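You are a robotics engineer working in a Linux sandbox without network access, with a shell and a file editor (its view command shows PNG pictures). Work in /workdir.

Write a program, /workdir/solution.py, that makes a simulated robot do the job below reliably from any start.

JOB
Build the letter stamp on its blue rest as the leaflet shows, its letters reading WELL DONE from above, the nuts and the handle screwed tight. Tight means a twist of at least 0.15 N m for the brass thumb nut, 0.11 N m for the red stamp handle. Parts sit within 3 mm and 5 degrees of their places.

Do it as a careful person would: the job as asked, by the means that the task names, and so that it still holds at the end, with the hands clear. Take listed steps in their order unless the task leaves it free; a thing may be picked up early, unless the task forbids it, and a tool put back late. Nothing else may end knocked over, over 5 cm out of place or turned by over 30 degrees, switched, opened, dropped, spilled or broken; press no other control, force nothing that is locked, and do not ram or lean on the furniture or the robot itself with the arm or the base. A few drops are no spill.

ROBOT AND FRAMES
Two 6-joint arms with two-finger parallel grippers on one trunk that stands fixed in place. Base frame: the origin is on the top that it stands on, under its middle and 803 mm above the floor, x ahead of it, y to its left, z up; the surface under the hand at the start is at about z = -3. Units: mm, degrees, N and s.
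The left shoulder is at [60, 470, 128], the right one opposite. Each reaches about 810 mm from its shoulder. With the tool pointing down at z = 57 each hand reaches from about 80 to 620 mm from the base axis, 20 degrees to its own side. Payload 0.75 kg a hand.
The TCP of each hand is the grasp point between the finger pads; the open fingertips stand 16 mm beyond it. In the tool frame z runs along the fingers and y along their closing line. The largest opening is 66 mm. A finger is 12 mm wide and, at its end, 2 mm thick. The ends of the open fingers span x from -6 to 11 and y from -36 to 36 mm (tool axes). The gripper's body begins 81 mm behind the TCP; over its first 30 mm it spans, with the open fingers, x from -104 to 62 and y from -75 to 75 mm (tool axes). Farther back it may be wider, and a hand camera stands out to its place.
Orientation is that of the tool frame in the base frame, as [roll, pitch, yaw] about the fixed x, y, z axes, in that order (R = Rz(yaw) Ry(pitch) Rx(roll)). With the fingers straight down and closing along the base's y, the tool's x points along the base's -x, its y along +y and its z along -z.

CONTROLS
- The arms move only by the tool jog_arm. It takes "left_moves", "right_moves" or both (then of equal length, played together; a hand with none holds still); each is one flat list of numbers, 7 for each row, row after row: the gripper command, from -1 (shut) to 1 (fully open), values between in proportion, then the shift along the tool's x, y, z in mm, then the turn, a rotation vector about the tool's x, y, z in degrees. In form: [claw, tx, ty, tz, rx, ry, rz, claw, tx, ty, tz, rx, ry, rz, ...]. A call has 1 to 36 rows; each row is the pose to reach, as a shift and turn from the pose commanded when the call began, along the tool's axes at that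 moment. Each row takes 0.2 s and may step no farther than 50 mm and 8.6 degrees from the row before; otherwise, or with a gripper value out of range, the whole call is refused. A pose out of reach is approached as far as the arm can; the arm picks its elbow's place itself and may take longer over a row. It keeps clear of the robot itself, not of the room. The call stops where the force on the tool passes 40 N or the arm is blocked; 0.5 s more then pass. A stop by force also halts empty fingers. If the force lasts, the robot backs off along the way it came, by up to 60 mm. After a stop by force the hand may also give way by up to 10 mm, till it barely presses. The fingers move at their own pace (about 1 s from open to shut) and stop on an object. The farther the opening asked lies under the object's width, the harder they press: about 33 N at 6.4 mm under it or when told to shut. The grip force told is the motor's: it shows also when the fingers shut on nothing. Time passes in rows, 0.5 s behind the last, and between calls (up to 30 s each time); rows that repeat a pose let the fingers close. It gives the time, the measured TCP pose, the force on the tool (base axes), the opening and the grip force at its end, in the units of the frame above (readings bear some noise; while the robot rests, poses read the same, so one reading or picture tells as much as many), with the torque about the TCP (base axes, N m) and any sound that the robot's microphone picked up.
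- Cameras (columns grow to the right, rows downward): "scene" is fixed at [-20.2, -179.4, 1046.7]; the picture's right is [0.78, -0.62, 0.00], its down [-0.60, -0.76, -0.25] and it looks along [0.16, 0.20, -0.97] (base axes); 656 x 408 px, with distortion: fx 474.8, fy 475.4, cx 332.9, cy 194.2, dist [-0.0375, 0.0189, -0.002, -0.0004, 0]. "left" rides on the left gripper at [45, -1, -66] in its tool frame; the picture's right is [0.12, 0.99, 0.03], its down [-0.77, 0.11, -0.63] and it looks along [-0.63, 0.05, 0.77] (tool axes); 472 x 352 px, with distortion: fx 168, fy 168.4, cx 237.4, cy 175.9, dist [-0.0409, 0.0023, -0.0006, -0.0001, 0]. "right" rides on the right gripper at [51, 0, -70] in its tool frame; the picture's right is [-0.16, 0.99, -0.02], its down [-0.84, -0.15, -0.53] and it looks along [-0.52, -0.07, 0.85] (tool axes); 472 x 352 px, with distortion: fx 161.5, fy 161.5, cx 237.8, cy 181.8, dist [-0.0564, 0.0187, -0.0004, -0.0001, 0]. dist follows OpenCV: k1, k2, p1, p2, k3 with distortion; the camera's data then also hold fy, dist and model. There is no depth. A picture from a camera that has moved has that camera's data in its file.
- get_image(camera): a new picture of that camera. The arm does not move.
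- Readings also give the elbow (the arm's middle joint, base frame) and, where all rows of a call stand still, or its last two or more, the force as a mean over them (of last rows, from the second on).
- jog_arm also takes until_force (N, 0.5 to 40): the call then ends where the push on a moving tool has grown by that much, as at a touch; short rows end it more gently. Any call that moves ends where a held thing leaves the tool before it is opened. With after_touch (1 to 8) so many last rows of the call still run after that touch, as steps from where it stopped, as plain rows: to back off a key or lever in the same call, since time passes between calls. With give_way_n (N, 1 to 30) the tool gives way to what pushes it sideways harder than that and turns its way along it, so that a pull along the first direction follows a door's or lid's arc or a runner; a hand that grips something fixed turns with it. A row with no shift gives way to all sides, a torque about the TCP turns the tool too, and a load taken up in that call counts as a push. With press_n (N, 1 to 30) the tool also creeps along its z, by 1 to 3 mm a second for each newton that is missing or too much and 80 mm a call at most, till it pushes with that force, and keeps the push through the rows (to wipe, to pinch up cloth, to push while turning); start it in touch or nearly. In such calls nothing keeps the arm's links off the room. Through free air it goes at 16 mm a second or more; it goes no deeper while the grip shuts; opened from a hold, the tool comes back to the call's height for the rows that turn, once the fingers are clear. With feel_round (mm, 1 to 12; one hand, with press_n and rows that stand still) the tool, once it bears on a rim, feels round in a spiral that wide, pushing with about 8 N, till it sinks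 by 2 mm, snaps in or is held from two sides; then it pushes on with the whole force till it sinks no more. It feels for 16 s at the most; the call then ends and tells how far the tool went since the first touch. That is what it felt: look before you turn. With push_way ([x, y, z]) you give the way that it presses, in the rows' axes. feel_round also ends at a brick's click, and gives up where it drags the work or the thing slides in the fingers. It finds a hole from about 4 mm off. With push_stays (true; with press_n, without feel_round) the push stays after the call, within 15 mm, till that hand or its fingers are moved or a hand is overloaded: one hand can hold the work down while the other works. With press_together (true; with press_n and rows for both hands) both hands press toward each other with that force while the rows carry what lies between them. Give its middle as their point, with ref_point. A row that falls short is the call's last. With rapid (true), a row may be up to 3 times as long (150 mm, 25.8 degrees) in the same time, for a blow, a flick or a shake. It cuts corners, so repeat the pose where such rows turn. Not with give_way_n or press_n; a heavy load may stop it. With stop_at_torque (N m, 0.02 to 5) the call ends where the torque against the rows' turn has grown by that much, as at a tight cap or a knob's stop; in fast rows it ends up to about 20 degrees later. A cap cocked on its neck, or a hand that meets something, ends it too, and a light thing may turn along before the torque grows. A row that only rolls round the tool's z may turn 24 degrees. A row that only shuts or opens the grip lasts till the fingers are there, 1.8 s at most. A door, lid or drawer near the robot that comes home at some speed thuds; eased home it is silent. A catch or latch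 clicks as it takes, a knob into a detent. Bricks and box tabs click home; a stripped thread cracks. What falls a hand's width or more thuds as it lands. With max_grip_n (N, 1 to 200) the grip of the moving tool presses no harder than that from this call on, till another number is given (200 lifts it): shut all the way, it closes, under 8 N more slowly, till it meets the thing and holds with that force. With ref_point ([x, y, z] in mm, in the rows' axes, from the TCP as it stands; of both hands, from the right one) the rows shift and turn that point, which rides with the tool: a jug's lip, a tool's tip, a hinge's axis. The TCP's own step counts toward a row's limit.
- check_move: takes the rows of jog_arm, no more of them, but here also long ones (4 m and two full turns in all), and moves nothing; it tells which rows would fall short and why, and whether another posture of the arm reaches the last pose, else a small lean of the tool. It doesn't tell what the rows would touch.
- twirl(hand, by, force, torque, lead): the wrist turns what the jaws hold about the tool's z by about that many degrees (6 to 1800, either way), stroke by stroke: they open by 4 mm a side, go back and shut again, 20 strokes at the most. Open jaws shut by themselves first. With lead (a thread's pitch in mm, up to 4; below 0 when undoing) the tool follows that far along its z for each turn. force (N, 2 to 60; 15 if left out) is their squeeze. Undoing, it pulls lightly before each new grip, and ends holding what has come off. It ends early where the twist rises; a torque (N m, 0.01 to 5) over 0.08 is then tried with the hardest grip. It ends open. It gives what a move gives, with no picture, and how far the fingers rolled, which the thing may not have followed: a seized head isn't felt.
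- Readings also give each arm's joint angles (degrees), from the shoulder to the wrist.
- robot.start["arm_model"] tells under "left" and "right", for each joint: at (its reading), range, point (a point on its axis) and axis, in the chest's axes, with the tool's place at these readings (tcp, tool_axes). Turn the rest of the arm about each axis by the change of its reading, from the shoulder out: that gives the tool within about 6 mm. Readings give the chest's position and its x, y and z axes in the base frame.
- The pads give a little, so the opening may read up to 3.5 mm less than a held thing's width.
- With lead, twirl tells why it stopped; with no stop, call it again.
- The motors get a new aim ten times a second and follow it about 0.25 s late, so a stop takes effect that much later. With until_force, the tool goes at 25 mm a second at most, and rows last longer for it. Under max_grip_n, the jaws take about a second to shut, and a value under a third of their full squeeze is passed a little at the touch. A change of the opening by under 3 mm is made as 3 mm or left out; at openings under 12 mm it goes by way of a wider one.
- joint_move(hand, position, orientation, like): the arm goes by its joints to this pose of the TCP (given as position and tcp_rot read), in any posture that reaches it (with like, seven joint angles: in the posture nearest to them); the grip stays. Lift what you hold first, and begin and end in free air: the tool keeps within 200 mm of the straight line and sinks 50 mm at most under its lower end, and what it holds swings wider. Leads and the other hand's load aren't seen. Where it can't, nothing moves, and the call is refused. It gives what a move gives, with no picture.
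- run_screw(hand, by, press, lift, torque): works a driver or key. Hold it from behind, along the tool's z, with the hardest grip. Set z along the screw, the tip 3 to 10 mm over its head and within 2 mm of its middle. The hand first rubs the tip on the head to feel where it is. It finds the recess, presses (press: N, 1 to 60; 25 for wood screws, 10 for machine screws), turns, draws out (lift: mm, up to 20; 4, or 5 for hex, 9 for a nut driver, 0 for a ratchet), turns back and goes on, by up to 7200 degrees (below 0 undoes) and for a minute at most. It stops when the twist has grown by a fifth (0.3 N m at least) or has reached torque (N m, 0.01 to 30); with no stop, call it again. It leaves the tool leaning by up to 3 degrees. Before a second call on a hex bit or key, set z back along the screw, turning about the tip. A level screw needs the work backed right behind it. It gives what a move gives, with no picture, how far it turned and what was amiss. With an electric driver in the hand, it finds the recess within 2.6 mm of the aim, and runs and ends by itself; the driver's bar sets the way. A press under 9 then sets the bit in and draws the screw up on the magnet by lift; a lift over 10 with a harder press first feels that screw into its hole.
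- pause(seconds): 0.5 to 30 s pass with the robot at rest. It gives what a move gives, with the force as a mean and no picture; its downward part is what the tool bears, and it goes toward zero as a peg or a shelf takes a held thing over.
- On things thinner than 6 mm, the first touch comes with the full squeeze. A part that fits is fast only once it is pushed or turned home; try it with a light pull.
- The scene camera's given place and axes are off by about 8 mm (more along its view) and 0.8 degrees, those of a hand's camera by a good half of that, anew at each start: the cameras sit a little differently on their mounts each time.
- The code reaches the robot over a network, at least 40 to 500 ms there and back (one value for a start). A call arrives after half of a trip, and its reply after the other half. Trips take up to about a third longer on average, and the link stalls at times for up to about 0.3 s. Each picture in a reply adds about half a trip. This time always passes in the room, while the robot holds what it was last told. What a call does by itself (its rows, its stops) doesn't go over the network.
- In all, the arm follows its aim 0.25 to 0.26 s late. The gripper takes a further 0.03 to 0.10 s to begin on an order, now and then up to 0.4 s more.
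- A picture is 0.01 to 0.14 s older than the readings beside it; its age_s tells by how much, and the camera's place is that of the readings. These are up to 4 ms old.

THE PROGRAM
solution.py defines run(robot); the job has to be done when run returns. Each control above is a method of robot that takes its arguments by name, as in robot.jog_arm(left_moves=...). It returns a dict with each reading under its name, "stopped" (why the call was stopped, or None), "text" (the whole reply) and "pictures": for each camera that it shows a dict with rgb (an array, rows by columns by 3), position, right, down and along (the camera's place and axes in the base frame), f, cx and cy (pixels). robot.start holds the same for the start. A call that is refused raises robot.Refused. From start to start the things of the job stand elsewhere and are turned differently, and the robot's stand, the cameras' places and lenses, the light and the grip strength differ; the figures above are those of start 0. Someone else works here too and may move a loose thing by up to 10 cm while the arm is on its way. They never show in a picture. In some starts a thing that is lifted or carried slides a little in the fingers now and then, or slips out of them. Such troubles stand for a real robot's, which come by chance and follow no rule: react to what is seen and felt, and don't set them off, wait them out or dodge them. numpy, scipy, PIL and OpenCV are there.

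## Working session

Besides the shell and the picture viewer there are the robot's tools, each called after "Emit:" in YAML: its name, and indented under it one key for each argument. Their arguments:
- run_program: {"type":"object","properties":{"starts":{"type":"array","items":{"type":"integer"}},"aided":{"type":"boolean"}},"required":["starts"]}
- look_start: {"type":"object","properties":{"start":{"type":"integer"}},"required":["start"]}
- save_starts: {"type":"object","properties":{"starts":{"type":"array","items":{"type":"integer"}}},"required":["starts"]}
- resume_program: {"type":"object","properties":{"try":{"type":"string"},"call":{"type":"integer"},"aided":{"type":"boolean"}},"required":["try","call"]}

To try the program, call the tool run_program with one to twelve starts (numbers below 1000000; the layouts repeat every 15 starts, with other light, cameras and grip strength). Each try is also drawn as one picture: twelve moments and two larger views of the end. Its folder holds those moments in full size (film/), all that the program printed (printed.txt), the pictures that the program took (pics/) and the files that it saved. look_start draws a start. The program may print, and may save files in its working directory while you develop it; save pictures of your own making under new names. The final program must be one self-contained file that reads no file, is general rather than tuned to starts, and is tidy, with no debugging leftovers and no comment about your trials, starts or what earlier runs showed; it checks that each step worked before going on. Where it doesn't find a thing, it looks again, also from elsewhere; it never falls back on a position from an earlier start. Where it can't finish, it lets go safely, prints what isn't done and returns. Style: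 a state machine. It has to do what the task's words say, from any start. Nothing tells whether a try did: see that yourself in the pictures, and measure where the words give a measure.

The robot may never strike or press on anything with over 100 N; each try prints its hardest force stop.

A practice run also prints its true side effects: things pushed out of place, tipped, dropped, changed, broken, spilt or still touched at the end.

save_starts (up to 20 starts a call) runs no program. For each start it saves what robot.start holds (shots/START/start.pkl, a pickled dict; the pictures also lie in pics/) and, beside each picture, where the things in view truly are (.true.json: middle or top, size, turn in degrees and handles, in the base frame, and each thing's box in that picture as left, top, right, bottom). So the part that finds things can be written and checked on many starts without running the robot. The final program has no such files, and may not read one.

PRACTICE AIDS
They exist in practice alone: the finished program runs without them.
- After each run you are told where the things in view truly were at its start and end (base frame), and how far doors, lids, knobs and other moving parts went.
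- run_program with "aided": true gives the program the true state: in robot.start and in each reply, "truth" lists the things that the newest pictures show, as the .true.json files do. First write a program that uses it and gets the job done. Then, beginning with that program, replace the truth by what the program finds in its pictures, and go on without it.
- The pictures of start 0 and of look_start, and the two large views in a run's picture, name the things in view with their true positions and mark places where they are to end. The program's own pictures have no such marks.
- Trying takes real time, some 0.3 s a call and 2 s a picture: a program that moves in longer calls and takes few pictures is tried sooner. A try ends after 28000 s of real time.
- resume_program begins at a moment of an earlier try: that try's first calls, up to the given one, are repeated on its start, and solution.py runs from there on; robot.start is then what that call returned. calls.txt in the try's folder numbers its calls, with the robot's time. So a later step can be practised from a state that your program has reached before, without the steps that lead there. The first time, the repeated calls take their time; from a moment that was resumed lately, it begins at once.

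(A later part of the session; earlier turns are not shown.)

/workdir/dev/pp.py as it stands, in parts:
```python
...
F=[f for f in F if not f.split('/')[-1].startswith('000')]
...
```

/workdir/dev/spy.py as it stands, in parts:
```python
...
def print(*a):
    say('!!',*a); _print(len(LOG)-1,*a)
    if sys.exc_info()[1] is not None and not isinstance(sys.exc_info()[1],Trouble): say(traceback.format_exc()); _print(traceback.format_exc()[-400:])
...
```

Emit:
run_program:
  starts: [121,122,123,124,125,126,127,128,129,130,131,134]

```text
start 121: the program ran to its end; ended at 1260 s after 786 calls; force stops 0; side effects: none; picture: runs/070_start121/film.png
truly, at the start (base frame, mm): blue stamp rest middle [217.0, -26.0, 7.0], turned -96.0 degrees; white letter frame middle [77.0, -248.0, 33.0], turned 101.0 degrees; red letter block middle [88.0, 172.0, 18.0], turned 8.0 degrees; yellow letter block middle [85.0, 210.0, 18.0], turned 95.0 degrees; green letter block middle [37.0, 206.0, 18.0], turned 95.0 degrees; green letter block middle [82.0, 249.0, 18.0], turned -173.0 degrees; blue letter block middle [78.0, 288.0, 18.0], turned 95.0 degrees; orange letter block middle [30.0, 283.0, 18.0], turned 95.0 degrees; purple letter block middle [92.0, 133.0, 18.0], turned 179.0 degrees; yellow letter block middle [43.0, 129.0, 18.0], turned 178.0 degrees; brown back plate middle [156.0, -233.0, 22.0], turned 101.0 degrees; brass thumb nut middle [5.0, -203.0, 10.0], turned 5.0 degrees; brass thumb nut middle [27.0, -317.0, 10.0], turned 67.0 degrees; red stamp handle middle [21.0, -272.0, 25.0], turned 81.0 degrees; violet ink pad lid middle [340.0, -520.0, 9.0], turned to -0.0 degrees (shut 0.0, open 178.0); violet ink pad middle [340.0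, -521.0, 2.0], turned -120.0 degrees
truly, at the end (base frame, mm): blue stamp rest middle [217.0, -26.0, 7.0], turned -96.0 degrees; white letter frame middle [217.0, -26.0, 31.0], turned 83.0 degrees; red letter block middle [236.0, 2.0, 20.0], turned -96.0 degrees; yellow letter block middle [234.0, -18.0, 20.0], turned -96.0 degrees; green letter block middle [232.0, -38.0, 21.0], turned -97.0 degrees; green letter block middle [229.0, -58.0, 21.0], turned -97.0 degrees; blue letter block middle [204.0, 6.0, 20.0], turned -97.0 degrees; orange letter block middle [202.0, -14.0, 20.0], turned 83.0 degrees; purple letter block middle [199.0, -34.0, 21.0], turned 84.0 degrees; yellow letter block middle [197.0, -54.0, 21.0], turned -98.0 degrees; brown back plate middle [216.0, -25.0, 41.0], turned 83.0 degrees; brass thumb nut middle [210.0, -83.0, 48.0], turned -88.0 degrees; brass thumb nut middle [223.0, 32.0, 48.0], turned 2.0 degrees; red stamp handle middle [216.0, -25.0, 63.0], turned -123.0 degrees; blank white sheet middle [283.0, 326.0, -3.0], its own corners [[197.0, 421.0, -1.0], [222.0, 213.0, 0.0], [369.0, 231.0, -3.0], [344.0, 439.0, -3.0]], 100% lying open; stamped sheet middle [347.0, -344.0, -3.0], its own corners [[244.0, -243.0, -1.0], [250.0, -456.0, -3.0], [454.0, -448.0, 0.0], [443.0, -233.0, -3.0]], 100% lying open
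truly, parts that move: violet ink pad lid turns from 0 (shut) to 178 (open) degrees: -0 at the start, -0 to -0 on the way, -0 at the end; red ink pad lid turns from 0 (shut) to 178 (open) degrees: -0 at the start, -0 to -0 on the way, -0 at the end
The stamp is built.

start 122: the program ran to its end; ended at 1229 s after 697 calls; force stops 0; side effects: none; picture: runs/070_start122/film.png
truly, at the start (base frame, mm): blue stamp rest middle [155.0, -11.0, 9.0], turned -80.0 degrees; white letter frame middle [108.0, -255.0, 33.0], turned 86.0 degrees; red letter block middle [132.0, 178.0, 19.0], turned -93.0 degrees; yellow letter block middle [82.0, 289.0, 19.0], turned 89.0 degrees; green letter block middle [86.0, 139.0, 19.0], turned -4.0 degrees; green letter block middle [131.0, 216.0, 19.0], turned -94.0 degrees; blue letter block middle [129.0, 291.0, 19.0], turned 92.0 degrees; orange letter block middle [130.0, 253.0, 19.0], turned -83.0 degrees; purple letter block middle [84.0, 214.0, 19.0], turned -87.0 degrees; yellow letter block middle [133.0, 141.0, 19.0], turned 179.0 degrees; brown back plate middle [194.0, -262.0, 23.0], turned 82.0 degrees; brass thumb nut middle [52.0, -195.0, 12.0], turned -77.0 degrees; brass thumb nut middle [46.0, -321.0, 12.0], turned 143.0 degrees; red stamp handle middle [48.0, -251.0, 26.0], turned 4.0 degrees; cream stamp middle [376.0, -520.0, 17.0], turned 81.0 degrees; cream stamp cap middle [376.0, -520.0, 3.0], turned 81.0 degrees
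truly, at the end (base frame, mm): blue stamp rest middle [155.0, -11.0, 9.0], turned -80.0 degrees; white letter frame middle [155.0, -11.0, 32.0], turned 100.0 degrees; red letter block middle [166.0, 20.0, 21.0], turned -80.0 degrees; yellow letter block middle [169.0, 1.0, 22.0], turned -80.0 degrees; green letter block middle [176.0, -37.0, 22.0], turned -80.0 degrees; green letter block middle [173.0, -18.0, 22.0], turned -80.0 degrees; blue letter block middle [134.0, 15.0, 21.0], turned -80.0 degrees; orange letter block middle [138.0, -5.0, 22.0], turned -80.0 degrees; purple letter block middle [141.0, -23.0, 22.0], turned -80.0 degrees; yellow letter block middle [144.0, -43.0, 22.0], turned -80.0 degrees; brown back plate middle [154.0, -10.0, 42.0], turned 100.0 degrees; brass thumb nut middle [165.0, -67.0, 48.0], turned -1.0 degrees; brass thumb nut middle [145.0, 44.0, 48.0], turned -45.0 degrees; red stamp handle middle [154.0, -10.0, 63.0], turned 68.0 degrees; blank white sheet middle [273.0, 325.0, -2.0], its own corners [[187.0, 420.0, 1.0], [212.0, 212.0, 2.0], [359.0, 229.0, -2.0], [334.0, 438.0, -2.0]], 100% lying open; stamped sheet middle [336.0, -346.0, -2.0], its own corners [[233.0, -245.0, 1.0], [239.0, -457.0, -2.0], [443.0, -449.0, 2.0], [432.0, -235.0, -2.0]], 100% lying open
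truly, parts that move: red ink pad lid turns from 0 (shut) to 178 (open) degrees: -0 at the start, -0 to -0 on the way, -0 at the end
The stamp is built.

start 123: the program ran to its end; ended at 1116 s after 631 calls; force stops 0; side effects: none; picture: runs/070_start123/film.png
truly, at the start (base frame, mm): blue stamp rest middle [169.0, -11.0, 9.0], turned -92.0 degrees; white letter frame middle [104.0, -245.0, 35.0], turned 84.0 degrees; red letter block middle [123.0, 175.0, 20.0], turned 99.0 degrees; yellow letter block middle [59.0, 286.0, 20.0], turned -171.0 degrees; green letter block middle [128.0, 136.0, 20.0], turned 102.0 degrees; green letter block middle [118.0, 214.0, 20.0], turned -77.0 degrees; blue letter block middle [79.0, 130.0, 20.0], turned -85.0 degrees; orange letter block middle [113.0, 253.0, 20.0], turned -179.0 degrees; purple letter block middle [108.0, 292.0, 20.0], turned 8.0 degrees; yellow letter block middle [69.0, 208.0, 20.0], turned 1.0 degrees; brown back plate middle [182.0, -260.0, 24.0], turned 91.0 degrees; brass thumb nut middle [48.0, -183.0, 12.0], turned 116.0 degrees; brass thumb nut middle [37.0, -308.0, 12.0], turned 144.0 degrees; red stamp handle middle [17.0, -251.0, 27.0], turned 155.0 degrees; cream stamp middle [411.0, -510.0, 17.0], turned 53.0 degrees; cream stamp cap middle [411.0, -510.0, 3.0], turned 53.0 degrees
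truly, at the end (base frame, mm): blue stamp rest middle [169.0, -11.0, 9.0], turned -93.0 degrees; white letter frame middle [169.0, -12.0, 33.0], turned 87.0 degrees; red letter block middle [187.0, 18.0, 22.0], turned -93.0 degrees; yellow letter block middle [151.0, -42.0, 23.0], turned -93.0 degrees; green letter block middle [184.0, -43.0, 23.0], turned -93.0 degrees; green letter block middle [185.0, -23.0, 22.0], turned -93.0 degrees; blue letter block middle [154.0, 20.0, 22.0], turned -93.0 degrees; orange letter block middle [153.0, -1.0, 22.0], turned 87.0 degrees; purple letter block middle [152.0, -21.0, 22.0], turned -93.0 degrees; yellow letter block middle [186.0, -2.0, 22.0], turned -93.0 degrees; brown back plate middle [168.0, -11.0, 43.0], turned 87.0 degrees; brass thumb nut middle [172.0, 47.0, 50.0], turned 152.0 degrees; brass thumb nut middle [166.0, -71.0, 51.0], turned 173.0 degrees; red stamp handle middle [168.0, -11.0, 66.0], turned -33.0 degrees; blank white sheet middle [287.0, 328.0, -2.0], its own corners [[202.0, 424.0, 1.0], [226.0, 215.0, 2.0], [373.0, 232.0, -2.0], [349.0, 441.0, -2.0]], 100% lying open; stamped sheet middle [347.0, -343.0, -2.0], its own corners [[244.0, -241.0, 0.0], [249.0, -454.0, -2.0], [453.0, -447.0, 1.0], [444.0, -232.0, -2.0]], 100% lying open
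truly, parts that move: red ink pad lid turns from 0 (shut) to 178 (open) degrees: -0 at the start, -0 to -0 on the way, -0 at the end
The stamp is built.

start 124: the program ran to its end; ended at 1165 s after 669 calls; force stops 0; side effects: none; picture: runs/070_start124/film.png
truly, at the start (base frame, mm): blue stamp rest middle [143.0, 28.0, 1.0], turned -103.0 degrees; white letter frame middle [89.0, -247.0, 26.0], turned 100.0 degrees; red letter block middle [84.0, 323.0, 11.0], turned -93.0 degrees; yellow letter block middle [40.0, 245.0, 11.0], turned 0.0 degrees; green letter block middle [92.0, 171.0, 11.0], turned -179.0 degrees; green letter block middle [86.0, 285.0, 11.0], turned 93.0 degrees; blue letter block middle [88.0, 247.0, 11.0], turned -3.0 degrees; orange letter block middle [37.0, 321.0, 11.0], turned -173.0 degrees; purple letter block middle [90.0, 209.0, 11.0], turned 96.0 degrees; yellow letter block middle [44.0, 169.0, 11.0], turned -85.0 degrees; brown back plate middle [183.0, -229.0, 16.0], turned -88.0 degrees; brass thumb nut middle [12.0, -223.0, 4.0], turned 142.0 degrees; brass thumb nut middle [32.0, -316.0, 4.0], turned -5.0 degrees; red stamp handle middle [34.0, -265.0, 19.0], turned -174.0 degrees; cream stamp middle [389.0, -520.0, 10.0], turned 104.0 degrees; cream stamp cap middle [389.0, -520.0, -4.0], turned 104.0 degrees
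truly, at the end (base frame, mm): blue stamp rest middle [143.0, 28.0, 1.0], turned -103.0 degrees; white letter frame middle [142.0, 27.0, 24.0], turned 77.0 degrees; red letter block middle [165.0, 53.0, 14.0], turned -103.0 degrees; yellow letter block middle [120.0, 2.0, 14.0], turned -103.0 degrees; green letter block middle [151.0, -5.0, 14.0], turned -105.0 degrees; green letter block middle [156.0, 14.0, 14.0], turned -103.0 degrees; blue letter block middle [133.0, 60.0, 14.0], turned -103.0 degrees; orange letter block middle [129.0, 41.0, 14.0], turned 77.0 degrees; purple letter block middle [124.0, 21.0, 14.0], turned 77.0 degrees; yellow letter block middle [161.0, 33.0, 14.0], turned -104.0 degrees; brown back plate middle [142.0, 28.0, 35.0], turned -103.0 degrees; brass thumb nut middle [155.0, 83.0, 41.0], turned 92.0 degrees; brass thumb nut middle [130.0, -28.0, 42.0], turned -109.0 degrees; red stamp handle middle [142.0, 29.0, 56.0], turned 87.0 degrees; blank white sheet middle [289.0, 328.0, -9.0], its own corners [[205.0, 426.0, -7.0], [225.0, 217.0, -6.0], [372.0, 231.0, -9.0], [352.0, 440.0, -9.0]], 100% lying open; stamped sheet middle [335.0, -344.0, -9.0], its own corners [[234.0, -240.0, -7.0], [235.0, -453.0, -9.0], [439.0, -450.0, -6.0], [434.0, -235.0, -9.0]], 100% lying open
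truly, parts that move: red ink pad lid turns from 0 (shut) to 178 (open) degrees: -0 at the start, -0 to -0 on the way, -0 at the end
The stamp is built.

start 125: the program ran to its end; ended at 1341 s after 796 calls; force stops 0; side effects: none; picture: runs/070_start125/film.png
truly, at the start (base frame, mm): blue stamp rest middle [157.0, -57.0, 8.0], turned -99.0 degrees; white letter frame middle [74.0, -257.0, 34.0], turned 90.0 degrees; red letter block middle [95.0, 230.0, 19.0], turned 89.0 degrees; yellow letter block middle [89.0, 110.0, 19.0], turned -9.0 degrees; green letter block middle [39.0, 113.0, 19.0], turned 87.0 degrees; green letter block middle [91.0, 150.0, 19.0], turned -88.0 degrees; blue letter block middle [43.0, 193.0, 19.0], turned -9.0 degrees; orange letter block middle [48.0, 273.0, 19.0], turned 175.0 degrees; purple letter block middle [93.0, 190.0, 19.0], turned 0.0 degrees; yellow letter block middle [98.0, 270.0, 19.0], turned 177.0 degrees; brown back plate middle [156.0, -267.0, 23.0], turned 100.0 degrees; brass thumb nut middle [-2.0, -199.0, 11.0], turned -157.0 degrees; brass thumb nut middle [-1.0, -319.0, 11.0], turned -112.0 degrees; red stamp handle middle [-2.0, -259.0, 27.0], turned -37.0 degrees; letter stamp leaflet middle [488.0, -52.0, 123.0], turned -84.0 degrees; blank white sheet middle [308.0, 299.0, -3.0], its own corners [[228.0, 399.0, -1.0], [240.0, 190.0, 0.0], [387.0, 198.0, -3.0], [376.0, 408.0, -3.0]], 100% lying open
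truly, at the end (base frame, mm): blue stamp rest middle [157.0, -57.0, 8.0], turned -99.0 degrees; white letter frame middle [156.0, -57.0, 32.0], turned 80.0 degrees; red letter block middle [179.0, -29.0, 21.0], turned -100.0 degrees; yellow letter block middle [134.0, -85.0, 22.0], turned -100.0 degrees; green letter block middle [168.0, -90.0, 22.0], turned -100.0 degrees; green letter block middle [171.0, -69.0, 22.0], turned -99.0 degrees; blue letter block middle [145.0, -23.0, 21.0], turned -100.0 degrees; orange letter block middle [141.0, -43.0, 22.0], turned -99.0 degrees; purple letter block middle [138.0, -64.0, 22.0], turned -99.0 degrees; yellow letter block middle [175.0, -49.0, 22.0], turned -99.0 degrees; brown back plate middle [156.0, -55.0, 43.0], turned 80.0 degrees; brass thumb nut middle [146.0, -116.0, 51.0], turned 92.0 degrees; brass thumb nut middle [166.0, 3.0, 50.0], turned 71.0 degrees; red stamp handle middle [156.0, -55.0, 66.0], turned 76.0 degrees; blank white sheet middle [308.0, 299.0, -3.0], its own corners [[228.0, 399.0, -1.0], [240.0, 190.0, 0.0], [387.0, 198.0, -3.0], [376.0, 408.0, -3.0]], 100% lying open; stamped sheet middle [327.0, -375.0, -3.0], its own corners [[231.0, -267.0, -1.0], [222.0, -479.0, -3.0], [427.0, -485.0, 0.0], [430.0, -270.0, -3.0]], 100% lying open
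truly, parts that move: red ink pad lid turns from 0 (shut) to 178 (open) degrees: -0 at the start, -0 to -0 on the way, -0 at the end
The stamp is built.

start 126: the program ran to its end; ended at 1228 s after 697 calls; force stops 0; side effects: none; picture: runs/070_start126/film.png
truly, at the start (base frame, mm): blue stamp rest middle [185.0, -26.0, 5.0], turned -104.0 degrees; white letter frame middle [86.0, -262.0, 29.0], turned 94.0 degrees; red letter block middle [83.0, 224.0, 15.0], turned -65.0 degrees; yellow letter block middle [112.0, 154.0, 15.0], turned 23.0 degrees; green letter block middle [54.0, 171.0, 15.0], turned 115.0 degrees; green letter block middle [26.0, 241.0, 15.0], turned 112.0 degrees; blue letter block middle [126.0, 120.0, 15.0], turned 117.0 degrees; orange letter block middle [98.0, 189.0, 15.0], turned 28.0 degrees; purple letter block middle [83.0, 102.0, 15.0], turned 118.0 degrees; yellow letter block middle [69.0, 258.0, 15.0], turned -63.0 degrees; brown back plate middle [163.0, -263.0, 19.0], turned -84.0 degrees; brass thumb nut middle [31.0, -216.0, 8.0], turned -120.0 degrees; brass thumb nut middle [37.0, -327.0, 8.0], turned 102.0 degrees; red stamp handle middle [30.0, -258.0, 22.0], turned -129.0 degrees; letter stamp leaflet middle [492.0, -29.0, 117.0], turned -93.0 degrees; blank white sheet middle [280.0, 322.0, -5.0], its own corners [[198.0, 421.0, -3.0], [215.0, 212.0, -2.0], [362.0, 224.0, -6.0], [345.0, 433.0, -6.0]], 100% lying open
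truly, at the end (base frame, mm): blue stamp rest middle [185.0, -26.0, 5.0], turned -104.0 degrees; white letter frame middle [185.0, -26.0, 28.0], turned 75.0 degrees; red letter block middle [208.0, -2.0, 18.0], turned -105.0 degrees; yellow letter block middle [162.0, -51.0, 18.0], turned -105.0 degrees; green letter block middle [198.0, -40.0, 18.0], turned -105.0 degrees; green letter block middle [192.0, -59.0, 18.0], turned -105.0 degrees; blue letter block middle [177.0, 6.0, 18.0], turned -105.0 degrees; orange letter block middle [172.0, -13.0, 18.0], turned 75.0 degrees; purple letter block middle [167.0, -32.0, 18.0], turned 75.0 degrees; yellow letter block middle [203.0, -21.0, 18.0], turned -105.0 degrees; brown back plate middle [184.0, -25.0, 38.0], turned -105.0 degrees; brass thumb nut middle [170.0, -81.0, 45.0], turned 83.0 degrees; brass thumb nut middle [199.0, 28.0, 44.0], turned -20.0 degrees; red stamp handle middle [184.0, -25.0, 59.0], turned -39.0 degrees; blank white sheet middle [280.0, 322.0, -5.0], its own corners [[198.0, 421.0, -3.0], [215.0, 212.0, -2.0], [362.0, 224.0, -6.0], [345.0, 433.0, -6.0]], 100% lying open; stamped sheet middle [316.0, -350.0, -5.0], its own corners [[218.0, -245.0, -3.0], [215.0, -457.0, -6.0], [419.0, -458.0, -2.0], [417.0, -243.0, -6.0]], 100% lying open
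truly, parts that move: red ink pad lid turns from 0 (shut) to 178 (open) degrees: -0 at the start, -0 to -0 on the way, -0 at the end
The stamp is built.

start 127: the program ran to its end; ended at 1343 s after 745 calls; force stops 0; side effects: none; picture: runs/070_start127/film.png
truly, at the start (base frame, mm): blue stamp rest middle [198.0, 14.0, 2.0], turned -101.0 degrees; white letter frame middle [60.0, -261.0, 27.0], turned 88.0 degrees; red letter block middle [137.0, 302.0, 13.0], turned -176.0 degrees; yellow letter block middle [88.0, 229.0, 13.0], turned -6.0 degrees; green letter block middle [85.0, 155.0, 13.0], turned -177.0 degrees; green letter block middle [91.0, 303.0, 13.0], turned -92.0 degrees; blue letter block middle [134.0, 227.0, 13.0], turned 174.0 degrees; orange letter block middle [133.0, 190.0, 13.0], turned -2.0 degrees; purple letter block middle [131.0, 153.0, 13.0], turned -94.0 degrees; yellow letter block middle [136.0, 264.0, 13.0], turned -178.0 degrees; brown back plate middle [140.0, -258.0, 17.0], turned 84.0 degrees; brass thumb nut middle [10.0, -188.0, 6.0], turned 36.0 degrees; brass thumb nut middle [6.0, -286.0, 6.0], turned 53.0 degrees; red stamp handle middle [4.0, -244.0, 20.0], turned 74.0 degrees; cream stamp middle [416.0, -525.0, 11.0], turned 34.0 degrees; cream stamp cap middle [416.0, -525.0, -3.0], turned 34.0 degrees
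truly, at the end (base frame, mm): blue stamp rest middle [198.0, 13.0, 2.0], turned -101.0 degrees; white letter frame middle [198.0, 13.0, 25.0], turned 79.0 degrees; red letter block middle [219.0, 38.0, 15.0], turned -101.0 degrees; yellow letter block middle [216.0, 19.0, 15.0], turned -101.0 degrees; green letter block middle [211.0, 0.0, 15.0], turned -102.0 degrees; green letter block middle [208.0, -19.0, 15.0], turned -100.0 degrees; blue letter block middle [188.0, 44.0, 15.0], turned -101.0 degrees; orange letter block middle [185.0, 25.0, 15.0], turned -101.0 degrees; purple letter block middle [181.0, 6.0, 15.0], turned -102.0 degrees; yellow letter block middle [177.0, -13.0, 15.0], turned -101.0 degrees; brown back plate middle [197.0, 14.0, 35.0], turned 79.0 degrees; brass thumb nut middle [187.0, -42.0, 42.0], turned -87.0 degrees; brass thumb nut middle [209.0, 68.0, 41.0], turned -5.0 degrees; red stamp handle middle [197.0, 14.0, 56.0], turned 28.0 degrees; stamped sheet middle [315.0, -336.0, -8.0], its own corners [[221.0, -225.0, -5.0], [208.0, -437.0, -8.0], [412.0, -448.0, -4.0], [421.0, -234.0, -8.0]], 100% lying open; blank white sheet middle [313.0, 338.0, -8.0], its own corners [[237.0, 441.0, -5.0], [242.0, 231.0, -4.0], [390.0, 235.0, -8.0], [384.0, 445.0, -8.0]], 100% lying open
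frame: the rest is no longer where it stood
frame: it did not stay in its place
The stamp is built.

start 128: the program ran to its end; ended at 1327 s after 768 calls; force stops 0; side effects: none; picture: runs/070_start128/film.png
truly, at the start (base frame, mm): blue stamp rest middle [190.0, 16.0, 4.0], turned -70.0 degrees; white letter frame middle [69.0, -238.0, 28.0], turned 105.0 degrees; red letter block middle [16.0, 183.0, 14.0], turned 85.0 degrees; yellow letter block middle [75.0, 327.0, 14.0], turned -6.0 degrees; green letter block middle [72.0, 290.0, 14.0], turned 177.0 degrees; green letter block middle [62.0, 179.0, 14.0], turned -10.0 degrees; blue letter block middle [69.0, 253.0, 14.0], turned 85.0 degrees; orange letter block middle [65.0, 216.0, 14.0], turned -179.0 degrees; purple letter block middle [29.0, 331.0, 14.0], turned -2.0 degrees; yellow letter block middle [23.0, 257.0, 14.0], turned -9.0 degrees; brown back plate middle [141.0, -213.0, 18.0], turned 107.0 degrees; brass thumb nut middle [-3.0, -200.0, 7.0], turned 52.0 degrees; brass thumb nut middle [36.0, -317.0, 7.0], turned -167.0 degrees; red stamp handle middle [12.0, -254.0, 21.0], turned -16.0 degrees; pink stamp middle [398.0, -571.0, 13.0], turned -69.0 degrees; cream stamp middle [367.0, -576.0, 13.0], turned 117.0 degrees
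truly, at the end (base frame, mm): blue stamp rest middle [188.0, 18.0, 4.0], turned -71.0 degrees; white letter frame middle [188.0, 18.0, 27.0], turned 108.0 degrees; red letter block middle [194.0, 51.0, 17.0], turned -72.0 degrees; yellow letter block middle [200.0, 33.0, 17.0], turned -72.0 degrees; green letter block middle [213.0, -5.0, 17.0], turned -72.0 degrees; green letter block middle [207.0, 14.0, 17.0], turned -72.0 degrees; blue letter block middle [164.0, 41.0, 17.0], turned -72.0 degrees; orange letter block middle [170.0, 23.0, 17.0], turned 108.0 degrees; purple letter block middle [176.0, 4.0, 17.0], turned -72.0 degrees; yellow letter block middle [183.0, -14.0, 17.0], turned -71.0 degrees; brown back plate middle [187.0, 19.0, 36.0], turned 108.0 degrees; brass thumb nut middle [205.0, -34.0, 43.0], turned 148.0 degrees; brass thumb nut middle [171.0, 71.0, 43.0], turned 29.0 degrees; red stamp handle middle [187.0, 19.0, 57.0], turned 171.0 degrees; blank white sheet middle [285.0, 341.0, -6.0], its own corners [[204.0, 440.0, -4.0], [219.0, 231.0, -3.0], [366.0, 242.0, -6.0], [351.0, 451.0, -6.0]], 100% lying open; stamped sheet middle [316.0, -332.0, -6.0], its own corners [[218.0, -226.0, -4.0], [213.0, -438.0, -6.0], [418.0, -440.0, -3.0], [417.0, -225.0, -6.0]], 100% lying open
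truly, parts that move: red ink pad lid turns from 0 (shut) to 178 (open) degrees: -0 at the start, -0 to -0 on the way, -0 at the end
The stamp is built.

start 129: the program ran to its end; ended at 1096 s after 689 calls; force stops 0; side effects: none; picture: runs/070_start129/film.png
truly, at the start (base frame, mm): blue stamp rest middle [170.0, -49.0, 10.0], turned -92.0 degrees; white letter frame middle [82.0, -245.0, 35.0], turned 80.0 degrees; red letter block middle [161.0, 95.0, 20.0], turned 178.0 degrees; yellow letter block middle [111.0, 248.0, 20.0], turned 91.0 degrees; green letter block middle [159.0, 248.0, 20.0], turned 91.0 degrees; green letter block middle [160.0, 171.0, 20.0], turned -94.0 degrees; blue letter block middle [112.0, 171.0, 20.0], turned 84.0 degrees; orange letter block middle [160.0, 210.0, 20.0], turned -175.0 degrees; purple letter block middle [113.0, 94.0, 20.0], turned 91.0 degrees; yellow letter block middle [161.0, 133.0, 20.0], turned 6.0 degrees; brown back plate middle [168.0, -261.0, 25.0], turned 78.0 degrees; brass thumb nut middle [20.0, -173.0, 13.0], turned 138.0 degrees; brass thumb nut middle [-5.0, -286.0, 13.0], turned -5.0 degrees; red stamp handle middle [8.0, -229.0, 28.0], turned -96.0 degrees; letter stamp leaflet middle [542.0, 33.0, 122.0], turned -97.0 degrees; blank white sheet middle [306.0, 307.0, -1.0], its own corners [[230.0, 411.0, 2.0], [234.0, 201.0, 3.0], [382.0, 203.0, -1.0], [378.0, 413.0, -1.0]], 100% lying open
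truly, at the end (base frame, mm): blue stamp rest middle [170.0, -48.0, 10.0], turned -92.0 degrees; white letter frame middle [170.0, -48.0, 33.0], turned 88.0 degrees; red letter block middle [188.0, -19.0, 23.0], turned -92.0 degrees; yellow letter block middle [187.0, -39.0, 23.0], turned -92.0 degrees; green letter block middle [186.0, -59.0, 23.0], turned -92.0 degrees; green letter block middle [185.0, -79.0, 23.0], turned -92.0 degrees; blue letter block middle [155.0, -18.0, 23.0], turned -92.0 degrees; orange letter block middle [154.0, -37.0, 23.0], turned 88.0 degrees; purple letter block middle [153.0, -57.0, 23.0], turned 88.0 degrees; yellow letter block middle [153.0, -78.0, 23.0], turned -92.0 degrees; brown back plate middle [170.0, -47.0, 44.0], turned 88.0 degrees; brass thumb nut middle [173.0, 10.0, 50.0], turned -1.0 degrees; brass thumb nut middle [168.0, -106.0, 51.0], turned 139.0 degrees; red stamp handle middle [170.0, -47.0, 65.0], turned 157.0 degrees; blank white sheet middle [306.0, 307.0, -1.0], its own corners [[230.0, 411.0, 2.0], [234.0, 201.0, 3.0], [382.0, 203.0, -1.0], [378.0, 413.0, -1.0]], 100% lying open; stamped sheet middle [299.0, -366.0, -1.0], its own corners [[207.0, -255.0, 2.0], [191.0, -467.0, -1.0], [395.0, -480.0, 3.0], [407.0, -266.0, -1.0]], 100% lying open
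truly, parts that move: red ink pad lid turns from 0 (shut) to 178 (open) degrees: -0 at the start, -0 to -0 on the way, -0 at the end
The stamp is built.

start 130: the program ran to its end; ended at 1224 s after 671 calls; force stops 0; side effects: none; picture: runs/070_start130/film.png
truly, at the start (base frame, mm): blue stamp rest middle [144.0, -52.0, 2.0], turned -93.0 degrees; white letter frame middle [67.0, -244.0, 27.0], turned 89.0 degrees; red letter block middle [123.0, 171.0, 12.0], turned 9.0 degrees; yellow letter block middle [61.0, 279.0, 12.0], turned 1.0 degrees; green letter block middle [127.0, 133.0, 12.0], turned 97.0 degrees; green letter block middle [118.0, 209.0, 12.0], turned -170.0 degrees; blue letter block middle [113.0, 247.0, 12.0], turned 97.0 degrees; purple letter block middle [108.0, 285.0, 12.0], turned 5.0 degrees; yellow letter block middle [70.0, 203.0, 12.0], turned 12.0 degrees; brown back plate middle [169.0, -259.0, 16.0], turned 101.0 degrees; brass thumb nut middle [11.0, -186.0, 5.0], turned -157.0 degrees; brass thumb nut middle [-1.0, -313.0, 5.0], turned 23.0 degrees; red stamp handle middle [-3.0, -255.0, 20.0], turned 167.0 degrees; letter stamp leaflet middle [507.0, -42.0, 119.0], turned -108.0 degrees; blank white sheet middle [307.0, 286.0, -9.0], its own corners [[226.0, 386.0, -6.0], [240.0, 176.0, -5.0], [387.0, 186.0, -9.0], [374.0, 395.0, -9.0]], 100% lying open; pink letter block middle [75.0, 165.0, 12.0], turned -83.0 degrees
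truly, at the end (base frame, mm): blue stamp rest middle [144.0, -52.0, 2.0], turned -93.0 degrees; white letter frame middle [144.0, -52.0, 25.0], turned 87.0 degrees; red letter block middle [162.0, -24.0, 15.0], turned -93.0 degrees; yellow letter block middle [161.0, -43.0, 15.0], turned -93.0 degrees; green letter block middle [159.0, -83.0, 15.0], turned -93.0 degrees; green letter block middle [160.0, -63.0, 15.0], turned -93.0 degrees; blue letter block middle [129.0, -22.0, 15.0], turned -93.0 degrees; orange letter block middle [129.0, -42.0, 15.0], turned 87.0 degrees; purple letter block middle [128.0, -61.0, 15.0], turned -93.0 degrees; yellow letter block middle [126.0, -82.0, 15.0], turned -93.0 degrees; brown back plate middle [144.0, -52.0, 35.0], turned 87.0 degrees; brass thumb nut middle [147.0, 5.0, 42.0], turned -108.0 degrees; brass thumb nut middle [141.0, -110.0, 42.0], turned -24.0 degrees; red stamp handle middle [144.0, -51.0, 57.0], turned 39.0 degrees; blank white sheet middle [307.0, 286.0, -9.0], its own corners [[226.0, 386.0, -6.0], [240.0, 176.0, -5.0], [387.0, 186.0, -9.0], [374.0, 395.0, -9.0]], 100% lying open; stamped sheet middle [331.0, -387.0, -9.0], its own corners [[234.0, -280.0, -6.0], [228.0, -493.0, -9.0], [433.0, -497.0, -5.0], [434.0, -282.0, -9.0]], 100% lying open
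truly, parts that move: red ink pad lid turns from 0 (shut) to 178 (open) degrees: -0 at the start, -0 to -0 on the way, -0 at the end
The stamp is built.

start 131: the program ran to its end; ended at 1385 s after 707 calls; force stops 0; side effects: none; picture: runs/070_start131/film.png
truly, at the start (base frame, mm): blue stamp rest middle [161.0, -4.0, 5.0], turned -84.0 degrees; white letter frame middle [85.0, -243.0, 30.0], turned 79.0 degrees; red letter block middle [80.0, 196.0, 15.0], turned -105.0 degrees; yellow letter block middle [92.0, 270.0, 15.0], turned -15.0 degrees; green letter block middle [27.0, 167.0, 15.0], turned 75.0 degrees; green letter block middle [52.0, 315.0, 15.0], turned -7.0 degrees; blue letter block middle [99.0, 307.0, 15.0], turned -106.0 degrees; orange letter block middle [40.0, 241.0, 15.0], turned -5.0 degrees; purple letter block middle [73.0, 159.0, 15.0], turned -7.0 degrees; yellow letter block middle [86.0, 233.0, 15.0], turned 80.0 degrees; brown back plate middle [173.0, -262.0, 19.0], turned 83.0 degrees; brass thumb nut middle [37.0, -176.0, 8.0], turned 41.0 degrees; brass thumb nut middle [26.0, -275.0, 8.0], turned -29.0 degrees; red stamp handle middle [26.0, -232.0, 23.0], turned 6.0 degrees; blank white sheet middle [299.0, 353.0, -5.0], its own corners [[217.0, 452.0, -3.0], [234.0, 242.0, -2.0], [381.0, 254.0, -5.0], [364.0, 463.0, -5.0]], 100% lying open; red ink pad lid middle [449.0, 380.0, 6.0], turned to -0.0 degrees (shut 0.0, open 178.0)
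truly, at the end (base frame, mm): blue stamp rest middle [161.0, -3.0, 5.0], turned -85.0 degrees; white letter frame middle [161.0, -2.0, 28.0], turned 95.0 degrees; red letter block middle [175.0, 28.0, 18.0], turned -85.0 degrees; yellow letter block middle [147.0, -33.0, 18.0], turned -85.0 degrees; green letter block middle [180.0, -31.0, 18.0], turned -85.0 degrees; green letter block middle [178.0, -11.0, 18.0], turned -85.0 degrees; blue letter block middle [143.0, 26.0, 18.0], turned -85.0 degrees; orange letter block middle [144.0, 6.0, 18.0], turned 94.0 degrees; purple letter block middle [146.0, -14.0, 18.0], turned -85.0 degrees; yellow letter block middle [176.0, 9.0, 18.0], turned -87.0 degrees; brown back plate middle [160.0, -2.0, 38.0], turned 94.0 degrees; brass thumb nut middle [157.0, 54.0, 44.0], turned -61.0 degrees; brass thumb nut middle [166.0, -59.0, 45.0], turned 173.0 degrees; red stamp handle middle [160.0, -1.0, 59.0], turned 170.0 degrees; blank white sheet middle [299.0, 353.0, -5.0], its own corners [[217.0, 452.0, -3.0], [234.0, 242.0, -2.0], [381.0, 254.0, -5.0], [364.0, 463.0, -5.0]], 100% lying open; stamped sheet middle [336.0, -320.0, -5.0], its own corners [[237.0, -214.0, -3.0], [234.0, -427.0, -5.0], [439.0, -427.0, -2.0], [436.0, -212.0, -5.0]], 100% lying open
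truly, parts that move: red ink pad lid turns from 0 (shut) to 178 (open) degrees: -0 at the start, -0 to -0 on the way, -0 at the end; violet ink pad lid turns from 0 (shut) to 178 (open) degrees: -0 at the start, -0 to -0 on the way, -0 at the end
The stamp is built.

start 134: the program ran to its end; ended at 1262 s after 801 calls; force stops 0; side effects: none; picture: runs/070_start134/film.png
truly, at the start (base frame, mm): blue stamp rest middle [102.0, -15.0, 6.0], turned -90.0 degrees; white letter frame middle [77.0, -281.0, 31.0], turned 71.0 degrees; red letter block middle [122.0, 167.0, 16.0], turned -4.0 degrees; yellow letter block middle [72.0, 133.0, 16.0], turned -1.0 degrees; green letter block middle [84.0, 283.0, 16.0], turned -3.0 degrees; green letter block middle [131.0, 280.0, 16.0], turned -1.0 degrees; blue letter block middle [120.0, 129.0, 16.0], turned -95.0 degrees; orange letter block middle [78.0, 208.0, 16.0], turned 88.0 degrees; purple letter block middle [125.0, 204.0, 16.0], turned 86.0 degrees; yellow letter block middle [129.0, 242.0, 16.0], turned -2.0 degrees; brown back plate middle [166.0, -296.0, 20.0], turned 84.0 degrees; brass thumb nut middle [45.0, -195.0, 9.0], turned -94.0 degrees; brass thumb nut middle [5.0, -301.0, 9.0], turned 129.0 degrees; red stamp handle middle [25.0, -248.0, 23.0], turned -78.0 degrees; letter stamp leaflet middle [476.0, -9.0, 120.0], turned -83.0 degrees; red ink pad lid middle [459.0, 350.0, 8.0], turned to -0.0 degrees (shut 0.0, open 178.0)
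truly, at the end (base frame, mm): blue stamp rest middle [137.0, -26.0, 6.0], turned -89.0 degrees; white letter frame middle [137.0, -26.0, 29.0], turned 91.0 degrees; red letter block middle [153.0, 4.0, 19.0], turned -89.0 degrees; yellow letter block middle [153.0, -16.0, 19.0], turned -89.0 degrees; green letter block middle [153.0, -35.0, 19.0], turned -89.0 degrees; green letter block middle [154.0, -55.0, 19.0], turned -89.0 degrees; blue letter block middle [121.0, 3.0, 19.0], turned -89.0 degrees; orange letter block middle [120.0, -16.0, 19.0], turned 91.0 degrees; purple letter block middle [121.0, -36.0, 19.0], turned 91.0 degrees; yellow letter block middle [121.0, -56.0, 19.0], turned -89.0 degrees; brown back plate middle [136.0, -25.0, 39.0], turned 91.0 degrees; brass thumb nut middle [136.0, 31.0, 45.0], turned 153.0 degrees; brass thumb nut middle [138.0, -83.0, 46.0], turned 38.0 degrees; red stamp handle middle [136.0, -25.0, 60.0], turned -85.0 degrees; blank white sheet middle [290.0, 305.0, -5.0], its own corners [[209.0, 405.0, -2.0], [224.0, 195.0, -1.0], [371.0, 206.0, -5.0], [356.0, 415.0, -5.0]], 100% lying open; stamped sheet middle [320.0, -368.0, -5.0], its own corners [[222.0, -262.0, -2.0], [218.0, -474.0, -5.0], [422.0, -476.0, -1.0], [422.0, -261.0, -5.0]], 100% lying open
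truly, parts that move: red ink pad lid turns from 0 (shut) to 178 (open) degrees: -0 at the start, -0 to -0 on the way, -0 at the end
The stamp is built.
```

```bash
cd /workdir && sed -n '1,90p' runs/070_start127/calls.txt | cut -c1-110 | awk '{printf "%s | ", $0} END {print ""}' | cut -c1-5000; ls runs/070_start127 runs/070_start127/pics | head -20; cat dev/pp.py
```

```text
1 3.3 s jog_arm | 2 6.4 s jog_arm | 3 10.4 s jog_arm | 4 10.6 s get_image | 5 16.2 s jog_arm | 6 16.4 s get_image | 7 21.8 s jog_arm | 8 22.1 s get_image | 9 24.9 s jog_arm | 10 25.1 s get_image | 11 29.5 s jog_arm | 12 29.7 s get_image | 13 36.7 s jog_arm | 14 37.0 s get_image | 15 42.5 s jog_arm | 16 46.3 s jog_arm | 17 46.5 s get_image | 18 49.4 s jog_arm | 19 49.7 s get_image | 20 54.4 s jog_arm | 21 54.6 s get_image | 22 61.6 s jog_arm | 23 61.8 s get_image | 24 67.4 s jog_arm | 25 70.5 s jog_arm | 26 70.8 s get_image | 27 73.5 s jog_arm | 28 73.7 s get_image | 29 76.6 s jog_arm | 30 76.9 s get_image | 31 79.8 s jog_arm | 32 80.1 s get_image | 33 82.6 s jog_arm | 34 82.8 s get_image | 35 85.4 s jog_arm | 36 85.7 s get_image | 37 88.6 s jog_arm | 38 88.8 s get_image | 39 92.3 s jog_arm | 40 92.6 s get_image | 41 95.3 s jog_arm | 42 95.5 s get_image | 43 98.9 s jog_arm | 44 99.2 s get_image | 45 101.9 s jog_arm | 46 102.2 s get_image | 47 105.5 s jog_arm | 48 105.8 s get_image | 49 108.4 s jog_arm | 50 108.6 s get_image | 51 116.3 s jog_arm | 52 116.5 s get_image | 53 119.5 s jog_arm | 54 119.7 s get_image | 55 122.1 s jog_arm | 56 124.0 s jog_arm | 57 130.8 s jog_arm | 58 131.1 s get_image | 59 137.1 s jog_arm | 60 140.9 s jog_arm | 61 141.1 s get_image | 62 146.1 s jog_arm | 63 146.3 s get_image | 64 153.0 s jog_arm | 65 153.2 s get_image | 66 153.6 s get_image | 67 157.6 s jog_arm | 68 159.5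 s jog_arm | 69 165.3 s jog_arm | 70 165.6 s get_image | 71 168.6 s jog_arm | 72 170.4 s jog_arm | 73 170.6 s get_image | 74 172.4 s jog_arm | 75 174.6 s jog_arm | 76 174.8 s get_image | 77 176.8 s jog_arm | 78 177.1 s get_image | 79 178.9 s jog_arm | 80 181.2 s jog_arm | 81 181.5 s get_image | 82 183.5 s jog_arm | 83 183.8 s get_image | 84 185.6 s jog_arm | 85 187.9 s jog_arm | 86 188.2 s get_image | 87 190.2 s jog_arm | 88 190.4 s get_image | 89 192.2 s jog_arm | 90 194.5 s jog_arm | 
runs/070_start127:
calls.txt
film
film.png
pics
printed.txt
solution.py

runs/070_start127/pics:
000_left.json
000_left.png
000_right.json
000_right.png
000_scene.json
000_scene.png
005_right.json
005_right.png
008_right.json
008_right.png
011_right.json
# pp.py run from to [half zoom cols]: the program's own pictures, cropped round the fingers
import sys,glob,json,cv2,numpy as np
d=glob.glob('/workdir/runs/%s*'%sys.argv[1])[0]; F=sorted(glob.glob(d+'/pics/*.png'),key=lambda f:int(f.split('/')[-1].split('_')[0]))
F=[f for f in F if not f.split('/')[-1].startswith('000')]
calls=[l.split() for l in open(d+'/calls.txt') if 'get_image' in l]
a,b=int(sys.argv[2]),int(sys.argv[3]); ims=[]
for f,c in zip(F,calls):
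    if a<=int(c[0])<=b:
        p=json.load(open(f[:-3]+'json'))
        if len(sys.argv)<5: print(c[0],c[1],f.split('_')[-1][0],np.round(p['position']),end=' | '); continue
        h,z,cols=int(sys.argv[4]),float(sys.argv[5]),int(sys.argv[6]); im=cv2.imread(f)[max(150-h,0):150+h,235-h:235+h].astype(float)
        im=cv2.resize((255*np.clip(im/np.percentile(im,99),0,1)**.75).astype(np.uint8),None,fx=z,fy=z,interpolation=cv2.INTER_CUBIC); cv2.putText(im,c[0]+' z%d'%p['position'][2],(3,13),0,.45,(255,255,255),1); ims.append(im)
if ims:
    while len(ims)%cols: ims.append(0*ims[0])
    cv2.imwrite('/workdir/v/a.png',np.vstack([np.hstack(ims[i:i+cols]) for i in range(0,len(ims),cols)]))
print(len(F),len(calls))
```

View /workdir/runs/070_start127/film.png

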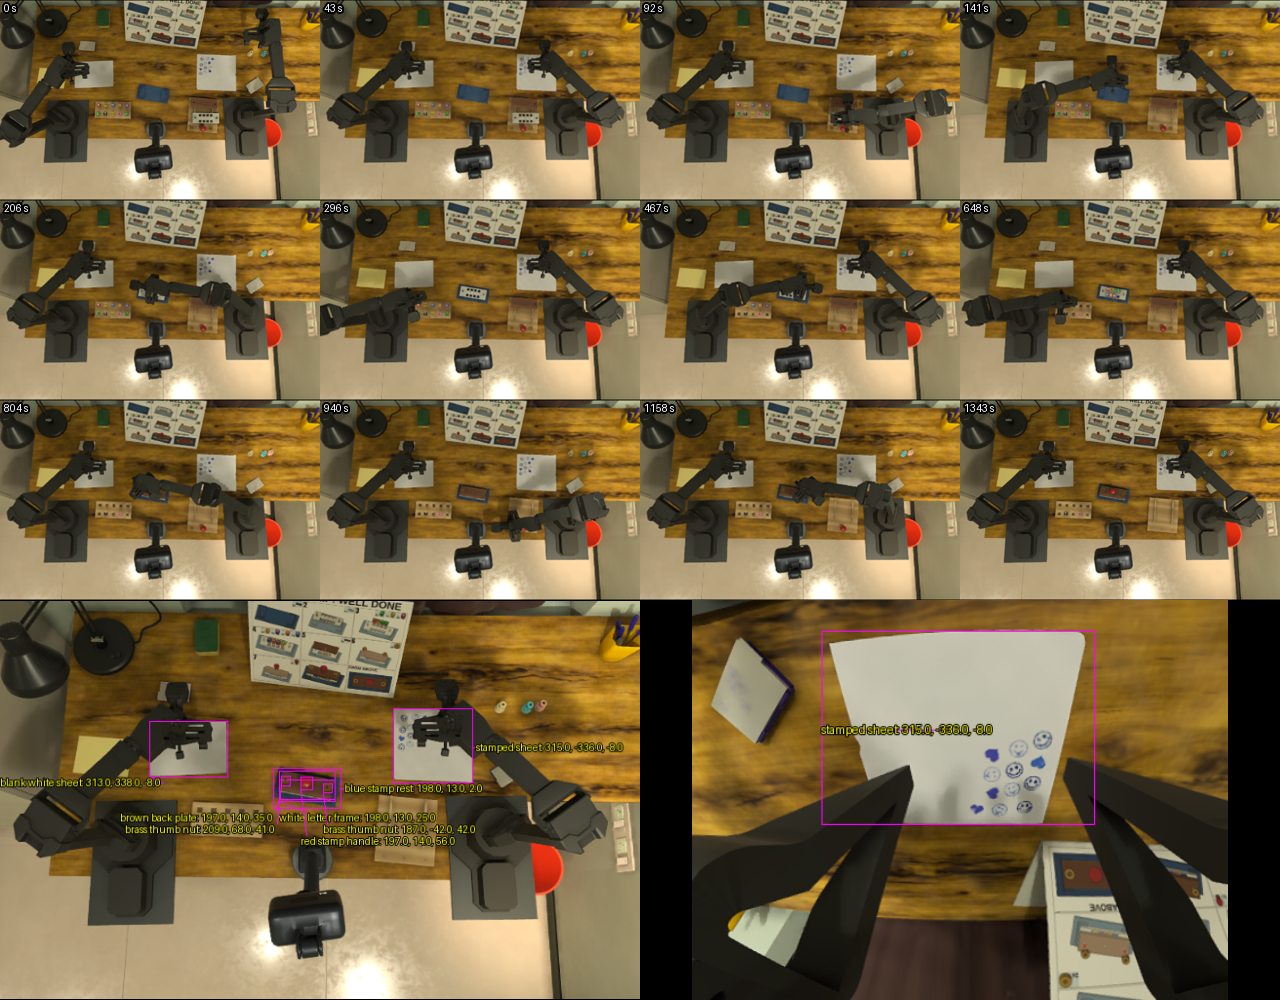

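```bash
cd /workdir && python dev/pp.py 070_start127 52 160; python - <<'E'
import re
s=open('/workdir/dev/pp.py').read().replace("if a<=int(c[0])<=b:","if a<=int(c[0])<=b and (int(c[0])<78 or F.index(f)%2==0):")
open('/tmp/pp2.py','w').write(s)
E
python /tmp/pp2.py 070_start127 54 150 130 0.8 6
```

```text
52 116.5 r [  61. -317.  118.] | 54 119.7 r [  59. -317.   92.] | 58 131.1 r [285. -61. 129.] | 61 141.1 l [164.  15. 196.] | 63 146.3 l [166.  20. 180.] | 65 153.2 l [171.  -6. 181.] | 66 153.6 l [171.  -6. 181.] | 70 165.6 r [284. -60. 131.] | 73 170.6 r [185. -42. 102.] | 76 174.8 r [186. -39.  94.] | 78 177.1 r [186. -37. 102.] | 81 181.5 r [186. -37.  94.] | 83 183.8 r [186. -36. 102.] | 86 188.2 r [186. -33.  95.] | 88 190.4 r [188. -35. 105.] | 91 194.8 r [188. -34.  95.] | 93 197.3 r [188. -32. 104.] | 96 201.8 r [188. -32.  96.] | 98 204.1 r [188. -31. 105.] | 102 209.8 r [188. -30.  95.] | 104 211.9 r [188. -27.  95.] | 106 214.0 r [189. -24.  96.] | 109 218.1 r [189. -24. 140.] | 113 229.2 r [178.  43. 193.] | 115 232.7 r [169.  32. 177.] | 117 236.9 r [174.   4. 179.] | 118 237.3 r [174.   4. 179.] | 119 237.7 r [174.   4. 179.] | 121 242.3 r [189. -22. 115.] | 123 247.9 r [189. -23.  90.] | 127 257.8 r [287. -45. 131.] | 130 262.8 r [192. -26. 103.] | 134 268.6 r [190. -27.  92.] | 136 270.5 r [189. -27.  89.] | 139 274.5 r [189. -27. 134.] | 142 283.9 l [ 70. 225. 198.] | 144 287.1 l [ 99. 299. 164.] | 147 299.6 l [173. 299. 125.] | 149 302.8 l [175. 299.  96.] | 153 313.4 l [227.  79. 147.] | 155 316.0 l [225.  78. 117.] | 158 320.1 l [226.  79. 105.] | 160 322.6 l [226.  79.  97.] | 192 192
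192 192
```

View /workdir/v/a.png

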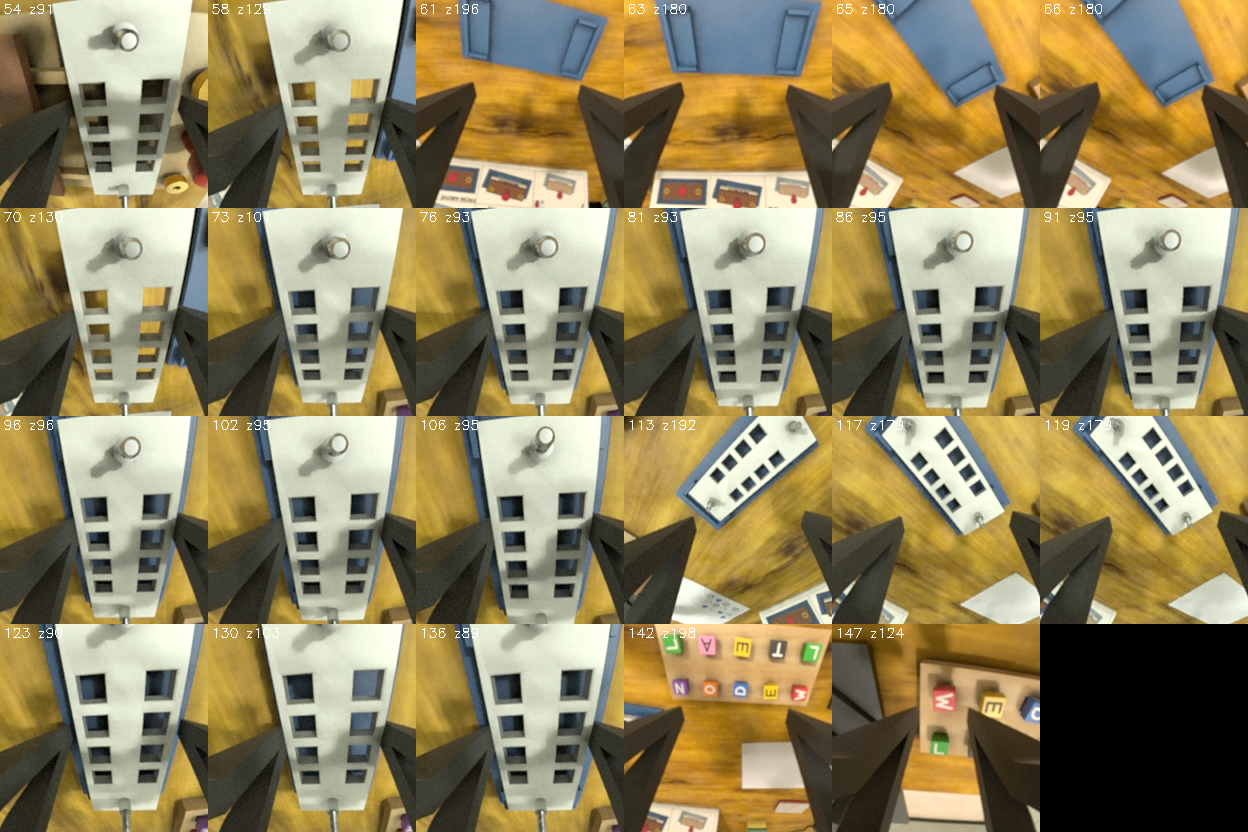

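```bash
cd /workdir && cmp solution.py dev/clean_070.py && head -30 solution.py && grep -nE "open\(|pickle|truth|imwrite|imread|print\(|TODO|debug|start [0-9]" solution.py; python - <<'E'
import re,collections
s=open('/workdir/solution.py').read(); c=collections.Counter(re.findall(r'\w+',s))
print('unused',[n for n in set(re.findall(r'def (\w+)',s))|set(re.findall(r'\b[A-Z][A-Z_]{3,}\b',s)) if c[n]<2], 'longest',max(map(len,s.splitlines())))
E
```

```text
import itertools

import cv2
import numpy as np
from scipy import ndimage
from scipy.spatial import ConvexHull
from scipy.spatial.transform import Rotation


# ---------------------------------------------------------------- geometry

def turn(vector):
    """Rotation matrix of a rotation vector in degrees."""
    return cv2.Rodrigues(np.radians(np.asarray(vector, float)))[0]


def turn_of(matrix):
    axis = np.array([matrix[2, 1] - matrix[1, 2], matrix[0, 2] - matrix[2, 0], matrix[1, 0] - matrix[0, 1]])
    angle = np.arctan2(norm(axis), np.trace(matrix[:3, :3]) - 1)
    if angle > 3:
        return Rotation.from_matrix(matrix[:3, :3]).as_rotvec(degrees=True)
    return unit(axis) * np.degrees(angle)


def pose(place=(0, 0, 0), rotation=None):
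    matrix = np.eye(4)
    matrix[:3, 3] = place
    if rotation is not None:
        matrix[:3, :3] = rotation
    return matrix
1527:                print("%s: %s" % (self.part.name, trouble))
1532:        print("Not done: %s." % ", ".join(missing) if missing else "The stamp is built.")
1974:                print("The %s does not seem to sit right in its place." % part.name)
unused ['TERM_CRITERIA_COUNT', 'TM_CCORR', 'CHAIN_APPROX_NONE', 'TM_CCOEFF_NORMED', 'DONE', 'BORDER_REPLICATE', 'WELL', 'INTER_CUBIC', '__getitem__', 'RETR_LIST'] longest 142
```

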